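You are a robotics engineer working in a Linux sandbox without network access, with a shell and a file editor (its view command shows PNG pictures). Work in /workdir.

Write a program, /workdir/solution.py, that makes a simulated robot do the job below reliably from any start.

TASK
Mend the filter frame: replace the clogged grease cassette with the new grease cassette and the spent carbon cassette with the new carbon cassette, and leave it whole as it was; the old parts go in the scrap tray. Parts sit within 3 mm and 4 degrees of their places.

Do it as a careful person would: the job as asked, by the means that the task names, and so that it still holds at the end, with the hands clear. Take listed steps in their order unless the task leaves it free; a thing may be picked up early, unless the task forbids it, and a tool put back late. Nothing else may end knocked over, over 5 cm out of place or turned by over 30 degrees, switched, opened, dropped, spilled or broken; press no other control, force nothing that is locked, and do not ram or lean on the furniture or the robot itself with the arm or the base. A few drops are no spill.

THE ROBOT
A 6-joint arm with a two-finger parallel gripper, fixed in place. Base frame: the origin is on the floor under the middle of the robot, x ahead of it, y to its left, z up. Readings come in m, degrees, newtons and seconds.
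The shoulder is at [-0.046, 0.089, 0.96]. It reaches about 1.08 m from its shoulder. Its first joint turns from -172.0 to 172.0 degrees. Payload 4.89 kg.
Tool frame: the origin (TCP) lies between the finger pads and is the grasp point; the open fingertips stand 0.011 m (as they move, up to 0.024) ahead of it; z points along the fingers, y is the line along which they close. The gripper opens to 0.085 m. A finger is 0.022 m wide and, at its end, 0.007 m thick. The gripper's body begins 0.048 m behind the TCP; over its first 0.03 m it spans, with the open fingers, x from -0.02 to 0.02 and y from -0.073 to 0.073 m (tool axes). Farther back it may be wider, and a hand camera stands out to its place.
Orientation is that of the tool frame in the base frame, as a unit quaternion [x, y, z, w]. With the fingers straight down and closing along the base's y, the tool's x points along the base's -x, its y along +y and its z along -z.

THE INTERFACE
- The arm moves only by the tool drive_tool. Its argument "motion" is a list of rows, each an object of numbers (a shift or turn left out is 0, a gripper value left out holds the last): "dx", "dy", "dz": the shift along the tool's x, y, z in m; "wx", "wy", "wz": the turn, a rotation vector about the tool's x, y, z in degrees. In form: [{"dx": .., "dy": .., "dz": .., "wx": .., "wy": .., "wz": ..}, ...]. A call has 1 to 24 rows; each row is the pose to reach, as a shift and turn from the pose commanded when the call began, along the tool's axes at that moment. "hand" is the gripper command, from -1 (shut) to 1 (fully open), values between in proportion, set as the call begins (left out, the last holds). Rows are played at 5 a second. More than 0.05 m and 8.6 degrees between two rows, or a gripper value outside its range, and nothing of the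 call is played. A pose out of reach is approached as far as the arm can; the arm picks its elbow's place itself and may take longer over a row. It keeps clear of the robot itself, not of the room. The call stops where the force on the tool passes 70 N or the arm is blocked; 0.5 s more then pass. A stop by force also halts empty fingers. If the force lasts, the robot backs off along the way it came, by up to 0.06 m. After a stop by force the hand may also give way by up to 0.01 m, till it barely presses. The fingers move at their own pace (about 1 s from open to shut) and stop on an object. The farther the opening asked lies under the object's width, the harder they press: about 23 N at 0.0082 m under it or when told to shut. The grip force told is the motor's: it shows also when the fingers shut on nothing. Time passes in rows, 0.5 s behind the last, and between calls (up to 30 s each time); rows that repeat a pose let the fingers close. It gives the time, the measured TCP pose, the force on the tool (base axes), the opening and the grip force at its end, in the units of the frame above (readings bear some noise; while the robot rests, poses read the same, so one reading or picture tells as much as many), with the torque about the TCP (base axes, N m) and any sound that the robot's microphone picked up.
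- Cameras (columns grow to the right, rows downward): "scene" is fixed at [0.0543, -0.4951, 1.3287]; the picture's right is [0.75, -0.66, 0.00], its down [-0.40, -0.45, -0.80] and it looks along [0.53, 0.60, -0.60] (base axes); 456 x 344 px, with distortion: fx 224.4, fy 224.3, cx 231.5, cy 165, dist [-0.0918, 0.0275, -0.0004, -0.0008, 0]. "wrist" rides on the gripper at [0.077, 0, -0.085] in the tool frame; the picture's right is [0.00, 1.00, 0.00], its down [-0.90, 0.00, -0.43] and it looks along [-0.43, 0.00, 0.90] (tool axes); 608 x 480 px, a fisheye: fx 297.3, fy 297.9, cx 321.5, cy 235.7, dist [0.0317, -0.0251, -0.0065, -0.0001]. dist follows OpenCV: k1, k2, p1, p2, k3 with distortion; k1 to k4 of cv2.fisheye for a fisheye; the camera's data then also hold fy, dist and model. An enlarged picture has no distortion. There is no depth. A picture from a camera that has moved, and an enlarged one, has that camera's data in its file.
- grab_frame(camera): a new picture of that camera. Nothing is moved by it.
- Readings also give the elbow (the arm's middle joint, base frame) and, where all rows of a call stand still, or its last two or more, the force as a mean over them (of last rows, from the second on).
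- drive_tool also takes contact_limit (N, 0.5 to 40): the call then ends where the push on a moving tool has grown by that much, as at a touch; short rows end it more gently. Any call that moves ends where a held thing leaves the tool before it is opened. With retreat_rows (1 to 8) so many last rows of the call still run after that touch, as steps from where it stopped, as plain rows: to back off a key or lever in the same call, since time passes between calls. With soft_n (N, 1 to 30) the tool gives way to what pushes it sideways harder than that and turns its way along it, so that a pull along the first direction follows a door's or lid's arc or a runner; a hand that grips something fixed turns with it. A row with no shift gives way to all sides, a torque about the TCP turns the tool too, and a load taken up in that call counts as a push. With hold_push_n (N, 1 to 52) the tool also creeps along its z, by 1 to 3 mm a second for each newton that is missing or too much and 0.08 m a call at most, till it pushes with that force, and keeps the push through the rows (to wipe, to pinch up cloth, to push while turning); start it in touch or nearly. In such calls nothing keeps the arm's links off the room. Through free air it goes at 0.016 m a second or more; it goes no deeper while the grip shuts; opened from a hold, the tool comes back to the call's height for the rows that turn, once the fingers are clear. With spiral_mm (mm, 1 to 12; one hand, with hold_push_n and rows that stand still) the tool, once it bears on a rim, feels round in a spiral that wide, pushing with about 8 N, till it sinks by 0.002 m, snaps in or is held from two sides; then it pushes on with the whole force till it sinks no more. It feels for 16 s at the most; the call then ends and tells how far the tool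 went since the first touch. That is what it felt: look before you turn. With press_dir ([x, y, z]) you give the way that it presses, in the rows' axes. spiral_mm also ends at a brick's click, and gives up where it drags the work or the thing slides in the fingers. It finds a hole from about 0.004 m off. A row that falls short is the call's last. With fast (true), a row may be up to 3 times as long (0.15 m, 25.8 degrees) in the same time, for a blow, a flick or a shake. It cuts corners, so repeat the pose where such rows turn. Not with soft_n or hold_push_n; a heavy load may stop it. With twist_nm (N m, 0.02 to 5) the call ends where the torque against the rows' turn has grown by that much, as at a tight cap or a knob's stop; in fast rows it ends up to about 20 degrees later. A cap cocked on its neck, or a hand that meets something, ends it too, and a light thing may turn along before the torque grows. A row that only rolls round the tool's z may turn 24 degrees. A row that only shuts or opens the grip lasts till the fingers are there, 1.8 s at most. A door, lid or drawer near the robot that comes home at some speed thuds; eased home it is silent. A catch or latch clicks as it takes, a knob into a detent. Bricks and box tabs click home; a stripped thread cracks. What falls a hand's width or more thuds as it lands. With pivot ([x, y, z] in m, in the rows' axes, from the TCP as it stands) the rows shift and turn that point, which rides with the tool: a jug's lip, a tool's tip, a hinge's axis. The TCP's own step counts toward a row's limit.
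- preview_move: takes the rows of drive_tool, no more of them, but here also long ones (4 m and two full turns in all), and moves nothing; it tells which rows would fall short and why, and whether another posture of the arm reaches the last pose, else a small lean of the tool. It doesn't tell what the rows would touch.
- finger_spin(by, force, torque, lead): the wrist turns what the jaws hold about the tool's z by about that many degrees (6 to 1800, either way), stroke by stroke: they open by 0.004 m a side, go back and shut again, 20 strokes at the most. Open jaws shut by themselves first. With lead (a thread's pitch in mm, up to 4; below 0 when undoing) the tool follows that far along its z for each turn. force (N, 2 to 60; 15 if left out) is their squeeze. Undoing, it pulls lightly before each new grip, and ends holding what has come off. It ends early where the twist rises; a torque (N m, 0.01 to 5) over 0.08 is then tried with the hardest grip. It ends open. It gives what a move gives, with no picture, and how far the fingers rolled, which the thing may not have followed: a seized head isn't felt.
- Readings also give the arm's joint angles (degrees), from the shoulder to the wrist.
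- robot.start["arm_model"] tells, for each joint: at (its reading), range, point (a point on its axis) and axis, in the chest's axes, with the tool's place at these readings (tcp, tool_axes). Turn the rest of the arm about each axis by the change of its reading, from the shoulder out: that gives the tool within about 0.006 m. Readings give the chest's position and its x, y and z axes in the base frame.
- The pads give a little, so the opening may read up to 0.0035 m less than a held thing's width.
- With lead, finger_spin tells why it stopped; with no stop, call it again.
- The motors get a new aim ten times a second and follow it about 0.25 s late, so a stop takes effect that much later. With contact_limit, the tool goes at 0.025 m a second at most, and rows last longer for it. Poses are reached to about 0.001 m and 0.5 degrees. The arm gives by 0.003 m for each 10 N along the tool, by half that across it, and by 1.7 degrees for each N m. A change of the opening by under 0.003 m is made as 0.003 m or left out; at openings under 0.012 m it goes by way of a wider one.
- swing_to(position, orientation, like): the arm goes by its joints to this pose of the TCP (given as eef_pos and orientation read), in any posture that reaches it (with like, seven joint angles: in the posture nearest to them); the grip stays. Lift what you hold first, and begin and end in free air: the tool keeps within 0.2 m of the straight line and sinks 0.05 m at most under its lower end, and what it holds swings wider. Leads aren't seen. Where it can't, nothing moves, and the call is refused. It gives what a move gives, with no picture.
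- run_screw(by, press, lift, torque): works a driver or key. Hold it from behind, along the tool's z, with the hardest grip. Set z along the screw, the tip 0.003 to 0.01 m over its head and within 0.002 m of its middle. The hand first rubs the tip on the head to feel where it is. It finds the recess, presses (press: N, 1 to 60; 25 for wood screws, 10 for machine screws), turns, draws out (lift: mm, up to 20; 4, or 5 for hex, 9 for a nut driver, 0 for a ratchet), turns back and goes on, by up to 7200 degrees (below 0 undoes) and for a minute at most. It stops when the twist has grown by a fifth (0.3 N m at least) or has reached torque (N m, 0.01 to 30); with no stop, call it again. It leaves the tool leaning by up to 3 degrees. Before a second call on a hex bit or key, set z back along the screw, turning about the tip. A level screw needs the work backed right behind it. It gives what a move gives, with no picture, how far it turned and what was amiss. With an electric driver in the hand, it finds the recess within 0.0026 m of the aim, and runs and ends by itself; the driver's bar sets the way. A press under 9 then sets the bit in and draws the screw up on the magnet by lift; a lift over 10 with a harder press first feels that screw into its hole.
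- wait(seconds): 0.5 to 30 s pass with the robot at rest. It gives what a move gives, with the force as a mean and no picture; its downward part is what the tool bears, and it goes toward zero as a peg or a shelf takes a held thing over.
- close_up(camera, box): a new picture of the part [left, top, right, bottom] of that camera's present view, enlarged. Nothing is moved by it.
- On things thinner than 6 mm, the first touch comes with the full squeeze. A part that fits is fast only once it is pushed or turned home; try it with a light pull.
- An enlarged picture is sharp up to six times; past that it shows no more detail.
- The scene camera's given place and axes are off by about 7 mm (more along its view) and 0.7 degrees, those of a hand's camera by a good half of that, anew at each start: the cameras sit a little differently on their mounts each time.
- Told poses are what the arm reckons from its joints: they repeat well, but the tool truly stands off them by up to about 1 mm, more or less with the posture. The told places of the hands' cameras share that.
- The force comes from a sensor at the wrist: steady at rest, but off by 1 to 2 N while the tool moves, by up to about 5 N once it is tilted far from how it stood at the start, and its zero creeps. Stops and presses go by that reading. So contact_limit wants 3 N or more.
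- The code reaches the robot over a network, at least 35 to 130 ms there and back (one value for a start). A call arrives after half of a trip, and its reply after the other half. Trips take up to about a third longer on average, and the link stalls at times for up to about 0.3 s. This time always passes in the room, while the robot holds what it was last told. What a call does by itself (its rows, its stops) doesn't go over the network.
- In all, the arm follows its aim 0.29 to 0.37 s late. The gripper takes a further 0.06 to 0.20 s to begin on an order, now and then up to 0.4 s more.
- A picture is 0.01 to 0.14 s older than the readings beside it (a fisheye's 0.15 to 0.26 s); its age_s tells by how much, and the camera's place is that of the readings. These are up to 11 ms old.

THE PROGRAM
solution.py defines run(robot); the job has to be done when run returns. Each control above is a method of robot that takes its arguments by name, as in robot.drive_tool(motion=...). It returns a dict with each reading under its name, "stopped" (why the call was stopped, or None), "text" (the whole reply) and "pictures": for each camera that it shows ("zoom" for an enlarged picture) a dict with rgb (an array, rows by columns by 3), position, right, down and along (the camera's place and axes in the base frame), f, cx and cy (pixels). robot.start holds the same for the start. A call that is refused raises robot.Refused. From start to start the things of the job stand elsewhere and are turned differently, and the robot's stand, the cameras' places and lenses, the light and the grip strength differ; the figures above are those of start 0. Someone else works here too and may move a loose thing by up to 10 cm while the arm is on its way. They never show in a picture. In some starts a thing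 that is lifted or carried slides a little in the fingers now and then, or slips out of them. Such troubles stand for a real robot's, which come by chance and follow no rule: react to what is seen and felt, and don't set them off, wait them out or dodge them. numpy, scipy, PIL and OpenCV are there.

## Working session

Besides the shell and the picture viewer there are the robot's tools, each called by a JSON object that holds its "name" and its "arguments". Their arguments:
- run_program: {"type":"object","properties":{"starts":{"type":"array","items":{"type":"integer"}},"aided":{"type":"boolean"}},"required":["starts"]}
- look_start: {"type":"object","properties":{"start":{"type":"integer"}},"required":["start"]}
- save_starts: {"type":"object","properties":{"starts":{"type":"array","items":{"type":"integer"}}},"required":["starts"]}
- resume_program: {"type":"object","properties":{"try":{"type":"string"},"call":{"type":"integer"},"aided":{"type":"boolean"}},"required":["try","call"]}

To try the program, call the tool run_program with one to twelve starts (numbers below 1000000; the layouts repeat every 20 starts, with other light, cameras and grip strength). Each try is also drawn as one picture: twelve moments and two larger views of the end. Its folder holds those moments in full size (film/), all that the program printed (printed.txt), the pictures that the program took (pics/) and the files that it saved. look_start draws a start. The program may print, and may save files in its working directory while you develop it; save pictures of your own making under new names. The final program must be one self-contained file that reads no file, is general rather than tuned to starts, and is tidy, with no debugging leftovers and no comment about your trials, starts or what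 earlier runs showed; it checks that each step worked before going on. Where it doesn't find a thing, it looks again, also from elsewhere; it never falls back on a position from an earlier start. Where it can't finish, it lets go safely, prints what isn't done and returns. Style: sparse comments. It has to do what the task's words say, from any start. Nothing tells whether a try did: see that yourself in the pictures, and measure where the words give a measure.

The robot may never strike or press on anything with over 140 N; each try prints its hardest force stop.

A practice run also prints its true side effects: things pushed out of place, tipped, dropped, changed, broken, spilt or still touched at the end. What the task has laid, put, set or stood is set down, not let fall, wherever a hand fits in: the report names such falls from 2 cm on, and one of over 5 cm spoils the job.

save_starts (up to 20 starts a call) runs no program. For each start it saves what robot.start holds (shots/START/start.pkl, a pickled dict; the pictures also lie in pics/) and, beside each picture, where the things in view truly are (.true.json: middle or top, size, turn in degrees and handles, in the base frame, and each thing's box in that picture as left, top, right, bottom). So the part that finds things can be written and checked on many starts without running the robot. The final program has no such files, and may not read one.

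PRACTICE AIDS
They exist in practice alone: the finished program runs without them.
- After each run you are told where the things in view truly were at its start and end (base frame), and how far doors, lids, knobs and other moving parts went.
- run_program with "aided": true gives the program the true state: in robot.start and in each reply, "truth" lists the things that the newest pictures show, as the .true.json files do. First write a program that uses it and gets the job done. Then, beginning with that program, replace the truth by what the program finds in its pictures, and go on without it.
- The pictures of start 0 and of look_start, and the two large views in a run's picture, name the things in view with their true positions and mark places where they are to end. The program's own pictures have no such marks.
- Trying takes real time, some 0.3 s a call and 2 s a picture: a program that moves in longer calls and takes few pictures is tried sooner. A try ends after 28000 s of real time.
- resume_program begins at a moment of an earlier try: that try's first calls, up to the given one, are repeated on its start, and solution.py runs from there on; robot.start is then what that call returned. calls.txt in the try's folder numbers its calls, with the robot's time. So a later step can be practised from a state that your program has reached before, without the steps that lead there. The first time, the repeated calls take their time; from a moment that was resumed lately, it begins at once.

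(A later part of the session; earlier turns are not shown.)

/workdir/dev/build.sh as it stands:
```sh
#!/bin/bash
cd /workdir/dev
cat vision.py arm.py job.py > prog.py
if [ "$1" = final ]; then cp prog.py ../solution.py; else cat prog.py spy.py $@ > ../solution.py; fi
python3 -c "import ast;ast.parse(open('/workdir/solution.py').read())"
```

{"name": "run_program", "arguments": {"starts": [100,101,102,103,104,105,106,107,108,109]}}

```text
start 100: the program ran to its end; ended at 569 s after 314 calls; force stops 0; side effects: none; picture: runs/029_start100/film.png
truly, at the start (base frame, m): filter frame middle [0.802, 0.231, 0.792], turned -86.0 degrees; new grease cassette middle [0.61, -0.049, 0.771], turned -92.0 degrees; new carbon cassette middle [0.793, -0.057, 0.767], turned -92.0 degrees; backing grid middle [0.792, 0.295, 0.779], turned -86.0 degrees; backing grid middle [0.801, 0.166, 0.779], turned -86.0 degrees; wire retainer middle [0.782, 0.295, 0.795], turned -86.0 degrees; wire retainer middle [0.791, 0.165, 0.795], turned -86.0 degrees; clogged grease cassette middle [0.787, 0.23, 0.775], turned -86.0 degrees; spent carbon cassette middle [0.796, 0.231, 0.776], turned -86.0 degrees; scrap top [0.739, 0.556, 0.756], turned -92.0 degrees
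truly, at the end (base frame, m): filter frame middle [0.802, 0.231, 0.792], turned -86.0 degrees; new grease cassette middle [0.786, 0.23, 0.775], turned -86.0 degrees; new carbon cassette middle [0.797, 0.231, 0.776], turned -86.0 degrees; backing grid middle [0.793, 0.295, 0.779], turned -86.0 degrees; backing grid middle [0.802, 0.166, 0.779], turned -86.0 degrees; wire retainer middle [0.782, 0.295, 0.795], turned -86.0 degrees; wire retainer middle [0.791, 0.165, 0.795], turned -86.0 degrees; clogged grease cassette middle [0.8, 0.546, 0.775], turned -92.0 degrees; spent carbon cassette middle [0.635, 0.551, 0.771], turned -93.0 degrees; scrap top [0.739, 0.556, 0.756], turned -92.0 degrees; scrap tray middle [0.739, 0.556, 0.772], turned -92.0 degrees; brown work board middle [0.727, 0.251, 0.746], turned -92.0 degrees
The filter frame is mended.

start 101: the program ran to its end; ended at 563 s after 326 calls; force stops 0; side effects: none; picture: runs/029_start101/film.png
truly, at the start (base frame, m): filter frame middle [0.689, 0.312, 0.792], turned -94.0 degrees; new grease cassette middle [0.59, 0.021, 0.771], turned -90.0 degrees; new carbon cassette middle [0.773, 0.022, 0.767], turned -90.0 degrees; backing grid middle [0.688, 0.377, 0.779], turned -94.0 degrees; backing grid middle [0.678, 0.248, 0.779], turned -94.0 degrees; wire retainer middle [0.678, 0.378, 0.795], turned -94.0 degrees; wire retainer middle [0.668, 0.248, 0.795], turned -94.0 degrees; clogged grease cassette middle [0.673, 0.313, 0.775], turned -94.0 degrees; spent carbon cassette middle [0.683, 0.312, 0.776], turned -94.0 degrees; scrap top [0.692, 0.632, 0.756], turned -90.0 degrees; brown work board middle [0.694, 0.327, 0.746], turned -90.0 degrees
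truly, at the end (base frame, m): filter frame middle [0.689, 0.312, 0.792], turned -94.0 degrees; new grease cassette middle [0.674, 0.313, 0.775], turned -94.0 degrees; new carbon cassette middle [0.684, 0.313, 0.776], turned -94.0 degrees; backing grid middle [0.689, 0.378, 0.779], turned -94.0 degrees; backing grid middle [0.68, 0.248, 0.779], turned -94.0 degrees; wire retainer middle [0.678, 0.378, 0.795], turned -94.0 degrees; wire retainer middle [0.669, 0.249, 0.795], turned -94.0 degrees; clogged grease cassette middle [0.754, 0.624, 0.775], turned -90.0 degrees; spent carbon cassette middle [0.591, 0.624, 0.771], turned -90.0 degrees; scrap top [0.692, 0.632, 0.756], turned -90.0 degrees; scrap tray middle [0.692, 0.632, 0.772], turned -90.0 degrees; brown work board middle [0.694, 0.327, 0.746], turned -90.0 degrees
the new grease cassette was touched before the fingers were round its handle
The filter frame is mended.

start 102: the program ran to its end; ended at 657 s after 353 calls; force stops 0; side effects: none; picture: runs/029_start102/film.png
truly, at the start (base frame, m): filter frame middle [0.597, 0.259, 0.792], turned -95.0 degrees; new grease cassette middle [0.455, -0.032, 0.771], turned -91.0 degrees; new carbon cassette middle [0.693, -0.032, 0.767], turned -79.0 degrees; backing grid middle [0.597, 0.324, 0.779], turned -95.0 degrees; backing grid middle [0.585, 0.195, 0.779], turned -95.0 degrees; wire retainer middle [0.587, 0.325, 0.795], turned -95.0 degrees; wire retainer middle [0.575, 0.196, 0.795], turned -95.0 degrees; clogged grease cassette middle [0.581, 0.261, 0.775], turned -95.0 degrees; spent carbon cassette middle [0.591, 0.26, 0.776], turned -95.0 degrees; scrap top [0.575, 0.575, 0.756], turned -91.0 degrees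; brown work board middle [0.567, 0.27, 0.746], turned -91.0 degrees
truly, at the end (base frame, m): filter frame middle [0.597, 0.259, 0.792], turned -95.0 degrees; new grease cassette middle [0.582, 0.261, 0.775], turned -95.0 degrees; new carbon cassette middle [0.592, 0.26, 0.776], turned -95.0 degrees; backing grid middle [0.598, 0.325, 0.779], turned -95.0 degrees; backing grid middle [0.586, 0.194, 0.779], turned -95.0 degrees; wire retainer middle [0.587, 0.325, 0.795], turned -95.0 degrees; wire retainer middle [0.575, 0.196, 0.795], turned -95.0 degrees; clogged grease cassette middle [0.636, 0.565, 0.775], turned -91.0 degrees; spent carbon cassette middle [0.472, 0.569, 0.771], turned -92.0 degrees; scrap top [0.575, 0.575, 0.756], turned -91.0 degrees; scrap tray middle [0.575, 0.575, 0.772], turned -91.0 degrees; brown work board middle [0.567, 0.27, 0.746], turned -91.0 degrees
the right grid slipped out of the fingers
the right grid slipped out of the fingers
The filter frame is mended.

start 103: the program ran to its end; ended at 639 s after 356 calls; force stops 0; side effects: none; picture: runs/029_start103/film.png
truly, at the start (base frame, m): filter frame middle [0.758, 0.214, 0.792], turned -87.0 degrees; new grease cassette middle [0.628, -0.064, 0.771], turned -90.0 degrees; new carbon cassette middle [0.869, -0.064, 0.767], turned 88.0 degrees; backing grid middle [0.749, 0.279, 0.779], turned -87.0 degrees; backing grid middle [0.755, 0.149, 0.779], turned -87.0 degrees; wire retainer middle [0.739, 0.278, 0.795], turned -87.0 degrees; wire retainer middle [0.745, 0.148, 0.795], turned -87.0 degrees; clogged grease cassette middle [0.742, 0.213, 0.775], turned -87.0 degrees; spent carbon cassette middle [0.752, 0.214, 0.776],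 turned -87.0 degrees; scrap top [0.729, 0.547, 0.756], turned -90.0 degrees; brown work board middle [0.731, 0.242, 0.746], turned -90.0 degrees
truly, at the end (base frame, m): filter frame middle [0.759, 0.214, 0.792], turned -87.0 degrees; new grease cassette middle [0.743, 0.213, 0.775], turned -87.0 degrees; new carbon cassette middle [0.753, 0.214, 0.776], turned 93.0 degrees; backing grid middle [0.751, 0.278, 0.779], turned -87.0 degrees; backing grid middle [0.757, 0.148, 0.779], turned -87.0 degrees; wire retainer middle [0.74, 0.278, 0.795], turned -87.0 degrees; wire retainer middle [0.746, 0.148, 0.795], turned -87.0 degrees; clogged grease cassette middle [0.791, 0.538, 0.775], turned -90.0 degrees; spent carbon cassette middle [0.627, 0.538, 0.771], turned -90.0 degrees; scrap top [0.729, 0.547, 0.756], turned -90.0 degrees; scrap tray middle [0.729, 0.547, 0.772], turned -90.0 degrees; brown work board middle [0.731, 0.242, 0.746], turned -90.0 degrees
the left grid slipped out of the fingers
the left retainer slipped out of the fingers
The filter frame is mended.

start 104: the program ran to its end; ended at 576 s after 329 calls; force stops 0; side effects: none; picture: runs/029_start104/film.png
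truly, at the start (base frame, m): filter frame middle [0.649, 0.295, 0.792], turned -80.0 degrees; new grease cassette middle [0.574, -0.04, 0.771], turned 97.0 degrees; new carbon cassette middle [0.827, -0.038, 0.767], turned -99.0 degrees; backing grid middle [0.632, 0.358, 0.779], turned -80.0 degrees; backing grid middle [0.654, 0.229, 0.779], turned -80.0 degrees; wire retainer middle [0.622, 0.356, 0.795], turned -80.0 degrees; wire retainer middle [0.644, 0.228, 0.795], turned -80.0 degrees; clogged grease cassette middle [0.633, 0.292, 0.775], turned -80.0 degrees; spent carbon cassette middle [0.643, 0.294, 0.776], turned -80.0 degrees; scrap top [0.665, 0.624, 0.756], turned -89.0 degrees; impeller middle [0.629, -0.445, 0.758], turned -90.0 degrees
truly, at the end (base frame, m): filter frame middle [0.649, 0.295, 0.792], turned -80.0 degrees; new grease cassette middle [0.633, 0.292, 0.775], turned -80.0 degrees; new carbon cassette middle [0.643, 0.294, 0.776], turned -80.0 degrees; backing grid middle [0.634, 0.358, 0.779], turned -80.0 degrees; backing grid middle [0.654, 0.229, 0.779], turned -80.0 degrees; wire retainer middle [0.622, 0.356, 0.795], turned -81.0 degrees; wire retainer middle [0.644, 0.228, 0.795], turned -81.0 degrees; clogged grease cassette middle [0.727, 0.617, 0.775], turned -89.0 degrees; spent carbon cassette middle [0.563, 0.614, 0.771], turned -89.0 degrees; scrap top [0.665, 0.624, 0.756], turned -89.0 degrees; scrap tray middle [0.665, 0.624, 0.772], turned -89.0 degrees; brown work board middle [0.669, 0.319, 0.746], turned -89.0 degrees
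the right retainer wasn't caught by its handle
The filter frame is mended.

start 105: the program ran to its end; ended at 539 s after 311 calls; force stops 0; side effects: none; picture: runs/029_start105/film.png
truly, at the start (base frame, m): filter frame middle [0.706, 0.343, 0.792], turned -90.0 degrees; new grease cassette middle [0.517, 0.073, 0.771], turned -90.0 degrees; new carbon cassette middle [0.7, 0.073, 0.767], turned -90.0 degrees; backing grid middle [0.7, 0.408, 0.779], turned -90.0 degrees; backing grid middle [0.7, 0.278, 0.779], turned -90.0 degrees; wire retainer middle [0.69, 0.408, 0.795], turned -90.0 degrees; wire retainer middle [0.69, 0.278, 0.795], turned -90.0 degrees; clogged grease cassette middle [0.69, 0.343, 0.775], turned -90.0 degrees; spent carbon cassette middle [0.7, 0.343, 0.776], turned -90.0 degrees; scrap top [0.619, 0.683, 0.756], turned -90.0 degrees; impeller middle [0.579, -0.395, 0.758], turned -90.0 degrees; impeller thumb nut middle [0.679, -0.34, 0.754], turned -90.0 degrees
truly, at the end (base frame, m): filter frame middle [0.706, 0.343, 0.792], turned -90.0 degrees; new grease cassette middle [0.69, 0.344, 0.775], turned -91.0 degrees; new carbon cassette middle [0.701, 0.343, 0.776], turned -90.0 degrees; backing grid middle [0.701, 0.408, 0.779], turned -90.0 degrees; backing grid middle [0.7, 0.279, 0.779], turned -90.0 degrees; wire retainer middle [0.69, 0.408, 0.795], turned -90.0 degrees; wire retainer middle [0.69, 0.278, 0.795], turned -90.0 degrees; clogged grease cassette middle [0.68, 0.674, 0.775], turned -90.0 degrees; spent carbon cassette middle [0.518, 0.675, 0.771], turned -90.0 degrees; scrap top [0.619, 0.683, 0.756], turned -90.0 degrees; scrap tray middle [0.619, 0.683, 0.772], turned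 -90.0 degrees; brown work board middle [0.621, 0.378, 0.746], turned -90.0 degrees
The filter frame is mended.

start 106: the program ran to its end; ended at 598 s after 357 calls; force stops 0; side effects: none; picture: runs/029_start106/film.png
truly, at the start (base frame, m): filter frame middle [0.811, 0.299, 0.792], turned -94.0 degrees; new grease cassette middle [0.688, -0.007, 0.771], turned -89.0 degrees; new carbon cassette middle [0.871, -0.002, 0.767], turned -89.0 degrees; backing grid middle [0.81, 0.364, 0.779], turned -94.0 degrees; backing grid middle [0.801, 0.235, 0.779], turned -94.0 degrees; wire retainer middle [0.8, 0.365, 0.795], turned -94.0 degrees; wire retainer middle [0.791, 0.235, 0.795], turned -94.0 degrees; clogged grease cassette middle [0.795, 0.3, 0.775], turned -94.0 degrees; spent carbon cassette middle [0.805, 0.3, 0.776], turned -94.0 degrees; scrap top [0.778, 0.606, 0.756], turned -89.0 degrees
truly, at the end (base frame, m): filter frame middle [0.811, 0.299, 0.792], turned -94.0 degrees; new grease cassette middle [0.795, 0.301, 0.775], turned -94.0 degrees; new carbon cassette middle [0.805, 0.3, 0.776], turned -94.0 degrees; backing grid middle [0.81, 0.365, 0.779], turned -94.0 degrees; backing grid middle [0.799, 0.235, 0.779], turned -94.0 degrees; wire retainer middle [0.8, 0.365, 0.795], turned -94.0 degrees; wire retainer middle [0.791, 0.236, 0.795], turned -94.0 degrees; clogged grease cassette middle [0.839, 0.599, 0.775], turned -89.0 degrees; spent carbon cassette middle [0.675, 0.595, 0.771], turned -88.0 degrees; scrap top [0.778, 0.606, 0.756], turned -89.0 degrees; scrap tray middle [0.778, 0.606, 0.772], turned -89.0 degrees; brown work board middle [0.785, 0.301, 0.746], turned -89.0 degrees
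the right retainer sprang out of its clips
The filter frame is mended.

start 107: the program ran to its end; ended at 629 s after 330 calls; force stops 0; side effects: none; picture: runs/029_start107/film.png
truly, at the start (base frame, m): filter frame middle [0.665, 0.198, 0.792], turned -93.0 degrees; new grease cassette middle [0.593, -0.132, 0.771], turned 95.0 degrees; new carbon cassette middle [0.83, -0.126, 0.767], turned 6.0 degrees; backing grid middle [0.662, 0.264, 0.779], turned -93.0 degrees; backing grid middle [0.655, 0.134, 0.779], turned -93.0 degrees; wire retainer middle [0.652, 0.264, 0.795], turned -93.0 degrees; wire retainer middle [0.645, 0.134, 0.795], turned -93.0 degrees; clogged grease cassette middle [0.649, 0.199, 0.775], turned -93.0 degrees; spent carbon cassette middle [0.659, 0.199, 0.776], turned -93.0 degrees; scrap top [0.722, 0.518, 0.756], turned -90.0 degrees; brown work board middle [0.721, 0.213, 0.746], turned -90.0 degrees
truly, at the end (base frame, m): filter frame middle [0.662, 0.198, 0.792], turned -93.0 degrees; new grease cassette middle [0.646, 0.199, 0.775], turned -93.0 degrees; new carbon cassette middle [0.658, 0.198, 0.776], turned 87.0 degrees; backing grid middle [0.661, 0.263, 0.779], turned -93.0 degrees; backing grid middle [0.654, 0.133, 0.779], turned -93.0 degrees; wire retainer middle [0.65, 0.264, 0.795], turned -93.0 degrees; wire retainer middle [0.643, 0.134, 0.795], turned -93.0 degrees; clogged grease cassette middle [0.783, 0.509, 0.775], turned -90.0 degrees; spent carbon cassette middle [0.619, 0.511, 0.771], turned -90.0 degrees; scrap top [0.722, 0.518, 0.756], turned -90.0 degrees; scrap tray middle [0.722, 0.518, 0.772], turned -90.0 degrees; brown work board middle [0.721, 0.213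, 0.746], turned -90.0 degrees
the right retainer won't come free
The filter frame is mended.

start 108: the program ran to its end; ended at 573 s after 328 calls; force stops 0; side effects: none; picture: runs/029_start108/film.png
truly, at the start (base frame, m): filter frame middle [0.803, 0.367, 0.792], turned -81.0 degrees; new grease cassette middle [0.589, 0.079, 0.771], turned 90.0 degrees; new carbon cassette middle [0.857, 0.058, 0.767], turned -78.0 degrees; backing grid middle [0.788, 0.43, 0.779], turned -81.0 degrees; backing grid middle [0.807, 0.302, 0.779], turned -81.0 degrees; wire retainer middle [0.778, 0.429, 0.795], turned -81.0 degrees; wire retainer middle [0.797, 0.3, 0.795], turned -81.0 degrees; clogged grease cassette middle [0.788, 0.364, 0.775], turned -81.0 degrees; spent carbon cassette middle [0.798, 0.366, 0.776], turned -81.0 degrees; scrap top [0.728, 0.695, 0.756], turned -90.0 degrees
truly, at the end (base frame, m): filter frame middle [0.803, 0.367, 0.792], turned -81.0 degrees; new grease cassette middle [0.787, 0.365, 0.775], turned -81.0 degrees; new carbon cassette middle [0.798, 0.366, 0.776], turned -81.0 degrees; backing grid middle [0.788, 0.431, 0.779], turned -82.0 degrees; backing grid middle [0.808, 0.301, 0.779], turned -81.0 degrees; wire retainer middle [0.778, 0.429, 0.795], turned -82.0 degrees; wire retainer middle [0.797, 0.3, 0.795], turned -82.0 degrees; clogged grease cassette middle [0.79, 0.686, 0.775], turned -90.0 degrees; spent carbon cassette middle [0.625, 0.685, 0.771], turned -90.0 degrees; scrap tray middle [0.728, 0.695, 0.772], turned -90.0 degrees; brown work board middle [0.729, 0.39, 0.746], turned -90.0 degrees
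The filter frame is mended.

start 109: the program ran to its end; ended at 593 s after 330 calls; force stops 0; side effects: none; picture: runs/029_start109/film.png
truly, at the start (base frame, m): filter frame middle [0.82, 0.2, 0.792], turned -97.0 degrees; new grease cassette middle [0.66, -0.074, 0.771], turned -92.0 degrees; new carbon cassette middle [0.913, -0.133, 0.767], turned -84.0 degrees; backing grid middle [0.822, 0.265, 0.779], turned -97.0 degrees; backing grid middle [0.806, 0.136, 0.779], turned -97.0 degrees; wire retainer middle [0.812, 0.267, 0.795], turned -97.0 degrees; wire retainer middle [0.796, 0.138, 0.795], turned -97.0 degrees; clogged grease cassette middle [0.804, 0.202, 0.775], turned -97.0 degrees; spent carbon cassette middle [0.814, 0.201, 0.776], turned -97.0 degrees; scrap top [0.784, 0.532, 0.756], turned -92.0 degrees
truly, at the end (base frame, m): filter frame middle [0.82, 0.2, 0.792], turned -97.0 degrees; new grease cassette middle [0.804, 0.203, 0.775], turned -97.0 degrees; new carbon cassette middle [0.814, 0.201, 0.776], turned -97.0 degrees; backing grid middle [0.824, 0.266, 0.779], turned -97.0 degrees; backing grid middle [0.807, 0.136, 0.779], turned -97.0 degrees; wire retainer middle [0.812, 0.267, 0.795], turned -97.0 degrees; wire retainer middle [0.796, 0.138, 0.795], turned -97.0 degrees; clogged grease cassette middle [0.844, 0.523, 0.775], turned -92.0 degrees; spent carbon cassette middle [0.681, 0.528, 0.771], turned -92.0 degrees; scrap tray middle [0.784, 0.532, 0.772], turned -92.0 degrees; brown work board middle [0.774, 0.228, 0.746], turned -92.0 degrees
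the left grid slipped out of the fingers
The filter frame is mended.
```

View /workdir/runs/029_start106/film.png

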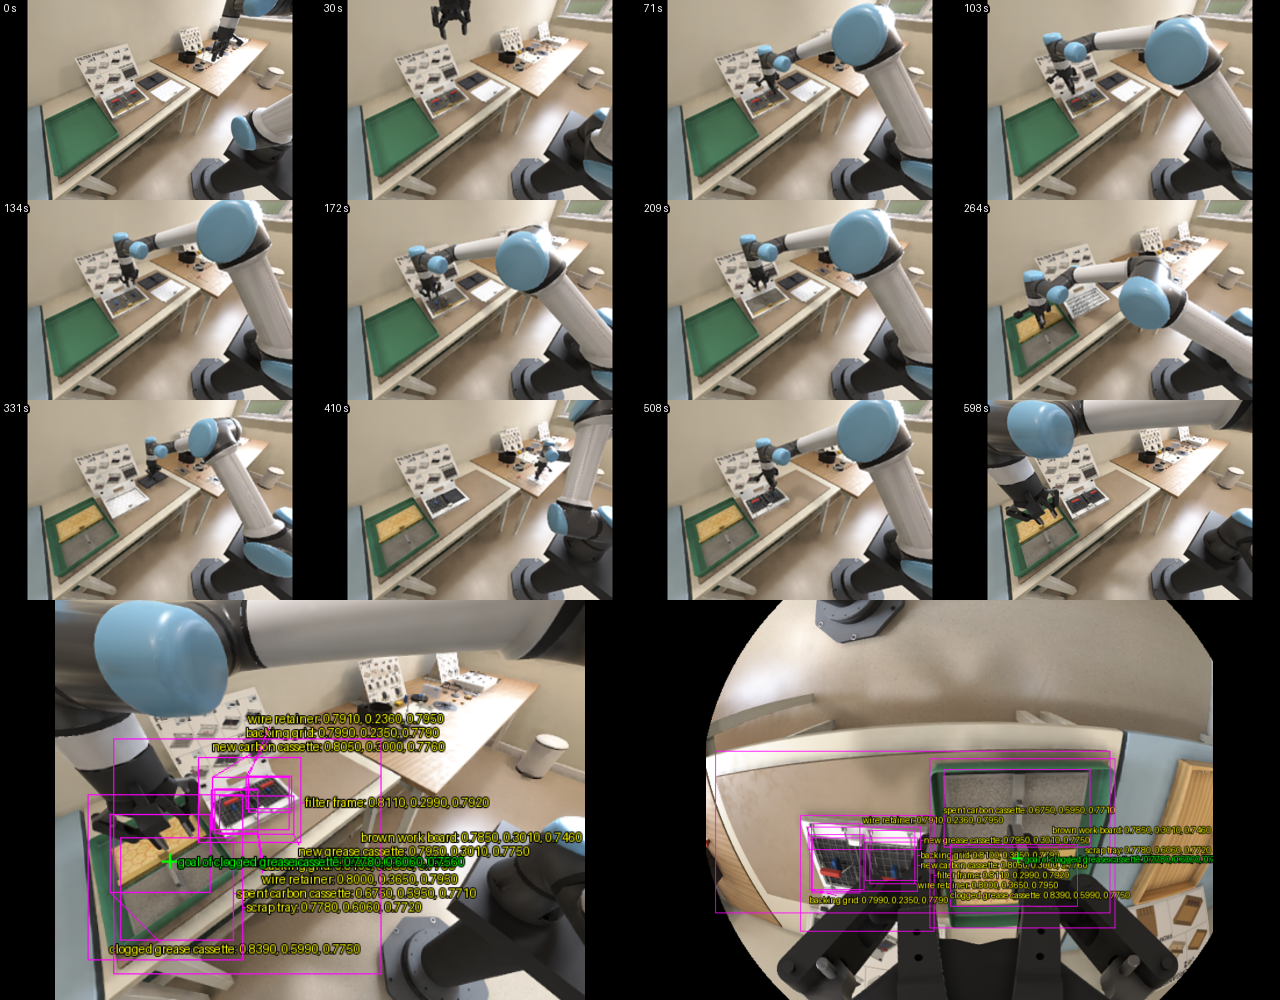

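```bash
cd /workdir/runs/029_start106; ls; tail -75 calls.txt | cut -c1-220
```

```text
calls.txt
film
film.png
pics
printed.txt
solution.py
283 482.1 s drive_tool
284 482.2 s grab_frame
285 482.4 s preview_move
286 482.5 s preview_move
287 486.0 s drive_tool
288 489.5 s drive_tool
289 489.5 s grab_frame
290 489.7 s preview_move
291 489.8 s preview_move
292 491.3 s drive_tool
293 494.1 s drive_tool
294 495.4 s drive_tool
295 497.5 s drive_tool
296 499.1 s drive_tool
297 503.8 s drive_tool
298 507.7 s drive_tool
299 507.8 s grab_frame
300 510.2 s drive_tool
301 511.5 s drive_tool
302 515.1 s drive_tool
303 516.4 s drive_tool
304 517.7 s drive_tool
305 519.0 s drive_tool
306 520.9 s drive_tool
307 523.8 s drive_tool
308 524.7 s drive_tool
309 526.4 s drive_tool
310 531.4 s drive_tool
311 531.5 s grab_frame
312 533.8 s drive_tool
313 533.9 s grab_frame
314 535.4 s preview_move
315 535.5 s preview_move
316 540.7 s drive_tool
317 540.7 s grab_frame
318 541.0 s preview_move
319 541.0 s preview_move
320 542.9 s drive_tool
321 543.0 s grab_frame
322 543.2 s preview_move
323 543.3 s preview_move
324 544.8 s drive_tool
325 547.6 s drive_tool
326 549.1 s drive_tool
327 550.6 s drive_tool
328 552.3 s drive_tool
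329 554.1 s drive_tool
330 556.0 s drive_tool
331 556.1 s grab_frame
332 558.3 s drive_tool
333 559.5 s drive_tool
334 563.2 s drive_tool
335 564.5 s drive_tool
336 565.8 s drive_tool
337 567.0 s drive_tool
338 568.9 s drive_tool
339 571.8 s drive_tool
340 577.1 s drive_tool
341 577.2 s grab_frame
342 579.5 s drive_tool
343 579.5 s grab_frame
344 582.9 s drive_tool
345 583.0 s grab_frame
346 585.3 s drive_tool
347 585.4 s grab_frame
348 589.6 s drive_tool
349 589.7 s grab_frame
350 591.0 s drive_tool
351 591.1 s grab_frame
352 593.0 s drive_tool
353 593.1 s grab_frame
354 594.5 s drive_tool
355 594.5 s grab_frame
356 596.4 s drive_tool
357 597.7 s drive_tool
```

```bash
cd /workdir/dev; cp ../solution.py final_v5.py; ./build.sh
```

```text
(no output)
```

{"name": "run_program", "arguments": {"starts": [106,104], "aided": true}}

```text
start 106: the program ran to its end; ended at 584 s after 344 calls; force stops 0; side effects: none; picture: runs/030_start106/film.png
truly, at the start (base frame, m): filter frame middle [0.811, 0.299, 0.792], turned -94.0 degrees; new grease cassette middle [0.688, -0.007, 0.771], turned -89.0 degrees; new carbon cassette middle [0.871, -0.002, 0.767], turned -89.0 degrees; backing grid middle [0.81, 0.364, 0.779], turned -94.0 degrees; backing grid middle [0.801, 0.235, 0.779], turned -94.0 degrees; wire retainer middle [0.8, 0.365, 0.795], turned -94.0 degrees; wire retainer middle [0.791, 0.235, 0.795], turned -94.0 degrees; clogged grease cassette middle [0.795, 0.3, 0.775], turned -94.0 degrees; spent carbon cassette middle [0.805, 0.3, 0.776], turned -94.0 degrees; scrap top [0.778, 0.606, 0.756], turned -89.0 degrees
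truly, at the end (base frame, m): filter frame middle [0.811, 0.299, 0.792], turned -94.0 degrees; new grease cassette middle [0.795, 0.301, 0.775], turned -94.0 degrees; new carbon cassette middle [0.806, 0.3, 0.776], turned -94.0 degrees; backing grid middle [0.811, 0.365, 0.779], turned -94.0 degrees; backing grid middle [0.801, 0.235, 0.779], turned -94.0 degrees; wire retainer middle [0.8, 0.365, 0.795], turned -94.0 degrees; wire retainer middle [0.791, 0.236, 0.795], turned -94.0 degrees; clogged grease cassette middle [0.839, 0.598, 0.775], turned -89.0 degrees; spent carbon cassette middle [0.675, 0.595, 0.771], turned -89.0 degrees; scrap top [0.778, 0.606, 0.756], turned -89.0 degrees; scrap tray middle [0.778, 0.606, 0.772], turned -89.0 degrees; brown work board middle [0.785, 0.301, 0.746], turned -89.0 degrees
the right grid wasn't caught by its handle
The filter frame is mended.

start 104: the program ran to its end; ended at 530 s after 310 calls; force stops 0; side effects: none; picture: runs/030_start104/film.png
truly, at the start (base frame, m): filter frame middle [0.649, 0.295, 0.792], turned -80.0 degrees; new grease cassette middle [0.574, -0.04, 0.771], turned 97.0 degrees; new carbon cassette middle [0.827, -0.038, 0.767], turned -99.0 degrees; backing grid middle [0.632, 0.358, 0.779], turned -80.0 degrees; backing grid middle [0.654, 0.229, 0.779], turned -80.0 degrees; wire retainer middle [0.622, 0.356, 0.795], turned -80.0 degrees; wire retainer middle [0.644, 0.228, 0.795], turned -80.0 degrees; clogged grease cassette middle [0.633, 0.292, 0.775], turned -80.0 degrees; spent carbon cassette middle [0.643, 0.294, 0.776], turned -80.0 degrees; scrap top [0.665, 0.624, 0.756], turned -89.0 degrees; impeller middle [0.629, -0.445, 0.758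], turned -90.0 degrees
truly, at the end (base frame, m): filter frame middle [0.649, 0.295, 0.792], turned -80.0 degrees; new grease cassette middle [0.633, 0.292, 0.775], turned -80.0 degrees; new carbon cassette middle [0.644, 0.294, 0.776], turned -80.0 degrees; backing grid middle [0.633, 0.358, 0.779], turned -80.0 degrees; backing grid middle [0.655, 0.229, 0.779], turned -81.0 degrees; wire retainer middle [0.622, 0.356, 0.795], turned -81.0 degrees; wire retainer middle [0.644, 0.228, 0.795], turned -81.0 degrees; clogged grease cassette middle [0.727, 0.617, 0.775], turned -90.0 degrees; spent carbon cassette middle [0.562, 0.615, 0.771], turned -89.0 degrees; scrap top [0.665, 0.624, 0.756], turned -89.0 degrees; scrap tray middle [0.665, 0.624, 0.772], turned -89.0 degrees; brown work board middle [0.669, 0.319, 0.746], turned -89.0 degrees
The filter frame is mended.
```

```bash
cd /workdir; cat > solution.py <<'EOF'
def run(robot):
    print(robot.start['text'][:900])
EOF
```

```text
(no output)
```

{"name": "resume_program", "arguments": {"try": "029_start106", "call": 302}}

```text
start 106: the program ran to its end; ended at 515 s after 0 calls; force stops 0; side effects: fp grid1 is still touched; fp wire1 is still touched; picture: runs/031_start106/film.png
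truly, at the start (base frame, m): filter frame middle [0.811, 0.299, 0.792], turned -94.0 degrees; new grease cassette middle [0.688, -0.007, 0.771], turned -89.0 degrees; new carbon cassette middle [0.871, -0.002, 0.767], turned -89.0 degrees; backing grid middle [0.81, 0.364, 0.779], turned -94.0 degrees; backing grid middle [0.801, 0.235, 0.779], turned -94.0 degrees; wire retainer middle [0.8, 0.365, 0.795], turned -94.0 degrees; wire retainer middle [0.791, 0.235, 0.795], turned -94.0 degrees; clogged grease cassette middle [0.795, 0.3, 0.775], turned -94.0 degrees; spent carbon cassette middle [0.805, 0.3, 0.776], turned -94.0 degrees; scrap top [0.778, 0.606, 0.756], turned -89.0 degrees
truly, at the end (base frame, m): filter frame middle [0.811, 0.299, 0.792], turned -94.0 degrees; new grease cassette middle [0.795, 0.301, 0.775], turned -94.0 degrees; new carbon cassette middle [0.805, 0.3, 0.776], turned -94.0 degrees; backing grid middle [0.81, 0.365, 0.779], turned -94.0 degrees; backing grid middle [0.801, 0.234, 0.779], turned -94.0 degrees; wire retainer middle [0.8, 0.365, 0.795], turned -94.0 degrees; wire retainer middle [0.791, 0.236, 0.795], turned -94.0 degrees; clogged grease cassette middle [0.839, 0.599, 0.775], turned -89.0 degrees; spent carbon cassette middle [0.675, 0.595, 0.771], turned -88.0 degrees; scrap top [0.778, 0.606, 0.756], turned -89.0 degrees; brown work board middle [0.785, 0.301, 0.746], turned -89.0 degrees; leaflet middle [1.116, 0.236, 0.873], turned -90.0 degrees; scrap tray middle [0.778, 0.606, 0.772], turned -89.0 degrees
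t: 515.1
eef_pos: [0.7909, 0.2349, 0.8145]
orientation: [0.731, 0.683, 0.005, 0.001]
force: [-6.5, -1.3, 21.3]
mean force: [-6.61, -1.9, 21.13]
wrist_torque: [-0.02, 0.26, -0.04]
width: 0.0116
gripper_force: 22.8
joint angles: [7.7, 47.4, 0.0, 72.1, 120.0, 89.7, 101.6]
elbow: [0.369, 0.0491, 1.248]
joints allow a turn about the tool's z of: [70.0, -270.0]
chest position: [-0.0007, -0.0003, 0.96]
chest axes: [[1.0, 0.0, 0.0007], [0.0, 1.0, 0.0002], [-0.0007, -0.0002, 1.0]]
heard: snap
```

{"name": "resume_program", "arguments": {"try": "029_start106", "call": 307}}

```text
start 106: the program ran to its end; ended at 524 s after 0 calls; force stops 0; side effects: none; picture: runs/032_start106/film.png
truly, at the start (base frame, m): filter frame middle [0.811, 0.299, 0.792], turned -94.0 degrees; new grease cassette middle [0.688, -0.007, 0.771], turned -89.0 degrees; new carbon cassette middle [0.871, -0.002, 0.767], turned -89.0 degrees; backing grid middle [0.81, 0.364, 0.779], turned -94.0 degrees; backing grid middle [0.801, 0.235, 0.779], turned -94.0 degrees; wire retainer middle [0.8, 0.365, 0.795], turned -94.0 degrees; wire retainer middle [0.791, 0.235, 0.795], turned -94.0 degrees; clogged grease cassette middle [0.795, 0.3, 0.775], turned -94.0 degrees; spent carbon cassette middle [0.805, 0.3, 0.776], turned -94.0 degrees; scrap top [0.778, 0.606, 0.756], turned -89.0 degrees
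truly, at the end (base frame, m): filter frame middle [0.811, 0.299, 0.792], turned -94.0 degrees; new grease cassette middle [0.795, 0.301, 0.775], turned -94.0 degrees; new carbon cassette middle [0.805, 0.3, 0.776], turned -94.0 degrees; backing grid middle [0.81, 0.365, 0.779], turned -94.0 degrees; backing grid middle [0.799, 0.235, 0.779], turned -94.0 degrees; wire retainer middle [0.8, 0.365, 0.795], turned -94.0 degrees; wire retainer middle [0.791, 0.236, 0.796], turned -94.0 degrees; clogged grease cassette middle [0.839, 0.599, 0.775], turned -89.0 degrees; spent carbon cassette middle [0.675, 0.595, 0.771], turned -88.0 degrees; scrap top [0.778, 0.606, 0.756], turned -89.0 degrees; brown work board middle [0.785, 0.301, 0.746], turned -89.0 degrees; leaflet middle [1.116, 0.236, 0.873], turned -90.0 degrees; scrap tray middle [0.778, 0.606, 0.772], turned -89.0 degrees
t: 523.8
eef_pos: [0.7905, 0.2351, 0.8982]
orientation: [0.731, 0.683, 0.004, 0.001]
force: [0.7, 0.6, 0.1]
mean force: [0.53, 0.19, 0.43]
wrist_torque: [-0.06, 0.13, -0.03]
width: 0.0343
gripper_force: 0.0
joint angles: [7.7, 42.2, 0.0, 67.9, 110.6, 89.8, 101.6]
elbow: [0.342, 0.0451, 1.275]
joints allow a turn about the tool's z of: [70.0, -270.0]
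chest position: [0.0, -0.0001, 0.9601]
chest axes: [[1.0, 0.0, 0.0], [0.0, 1.0, 0.0], [0.0, 0.0, 1.0]]
```

```bash
cd /workdir; cp dev/final_v5.py solution.py
```

```text
(no output)
```

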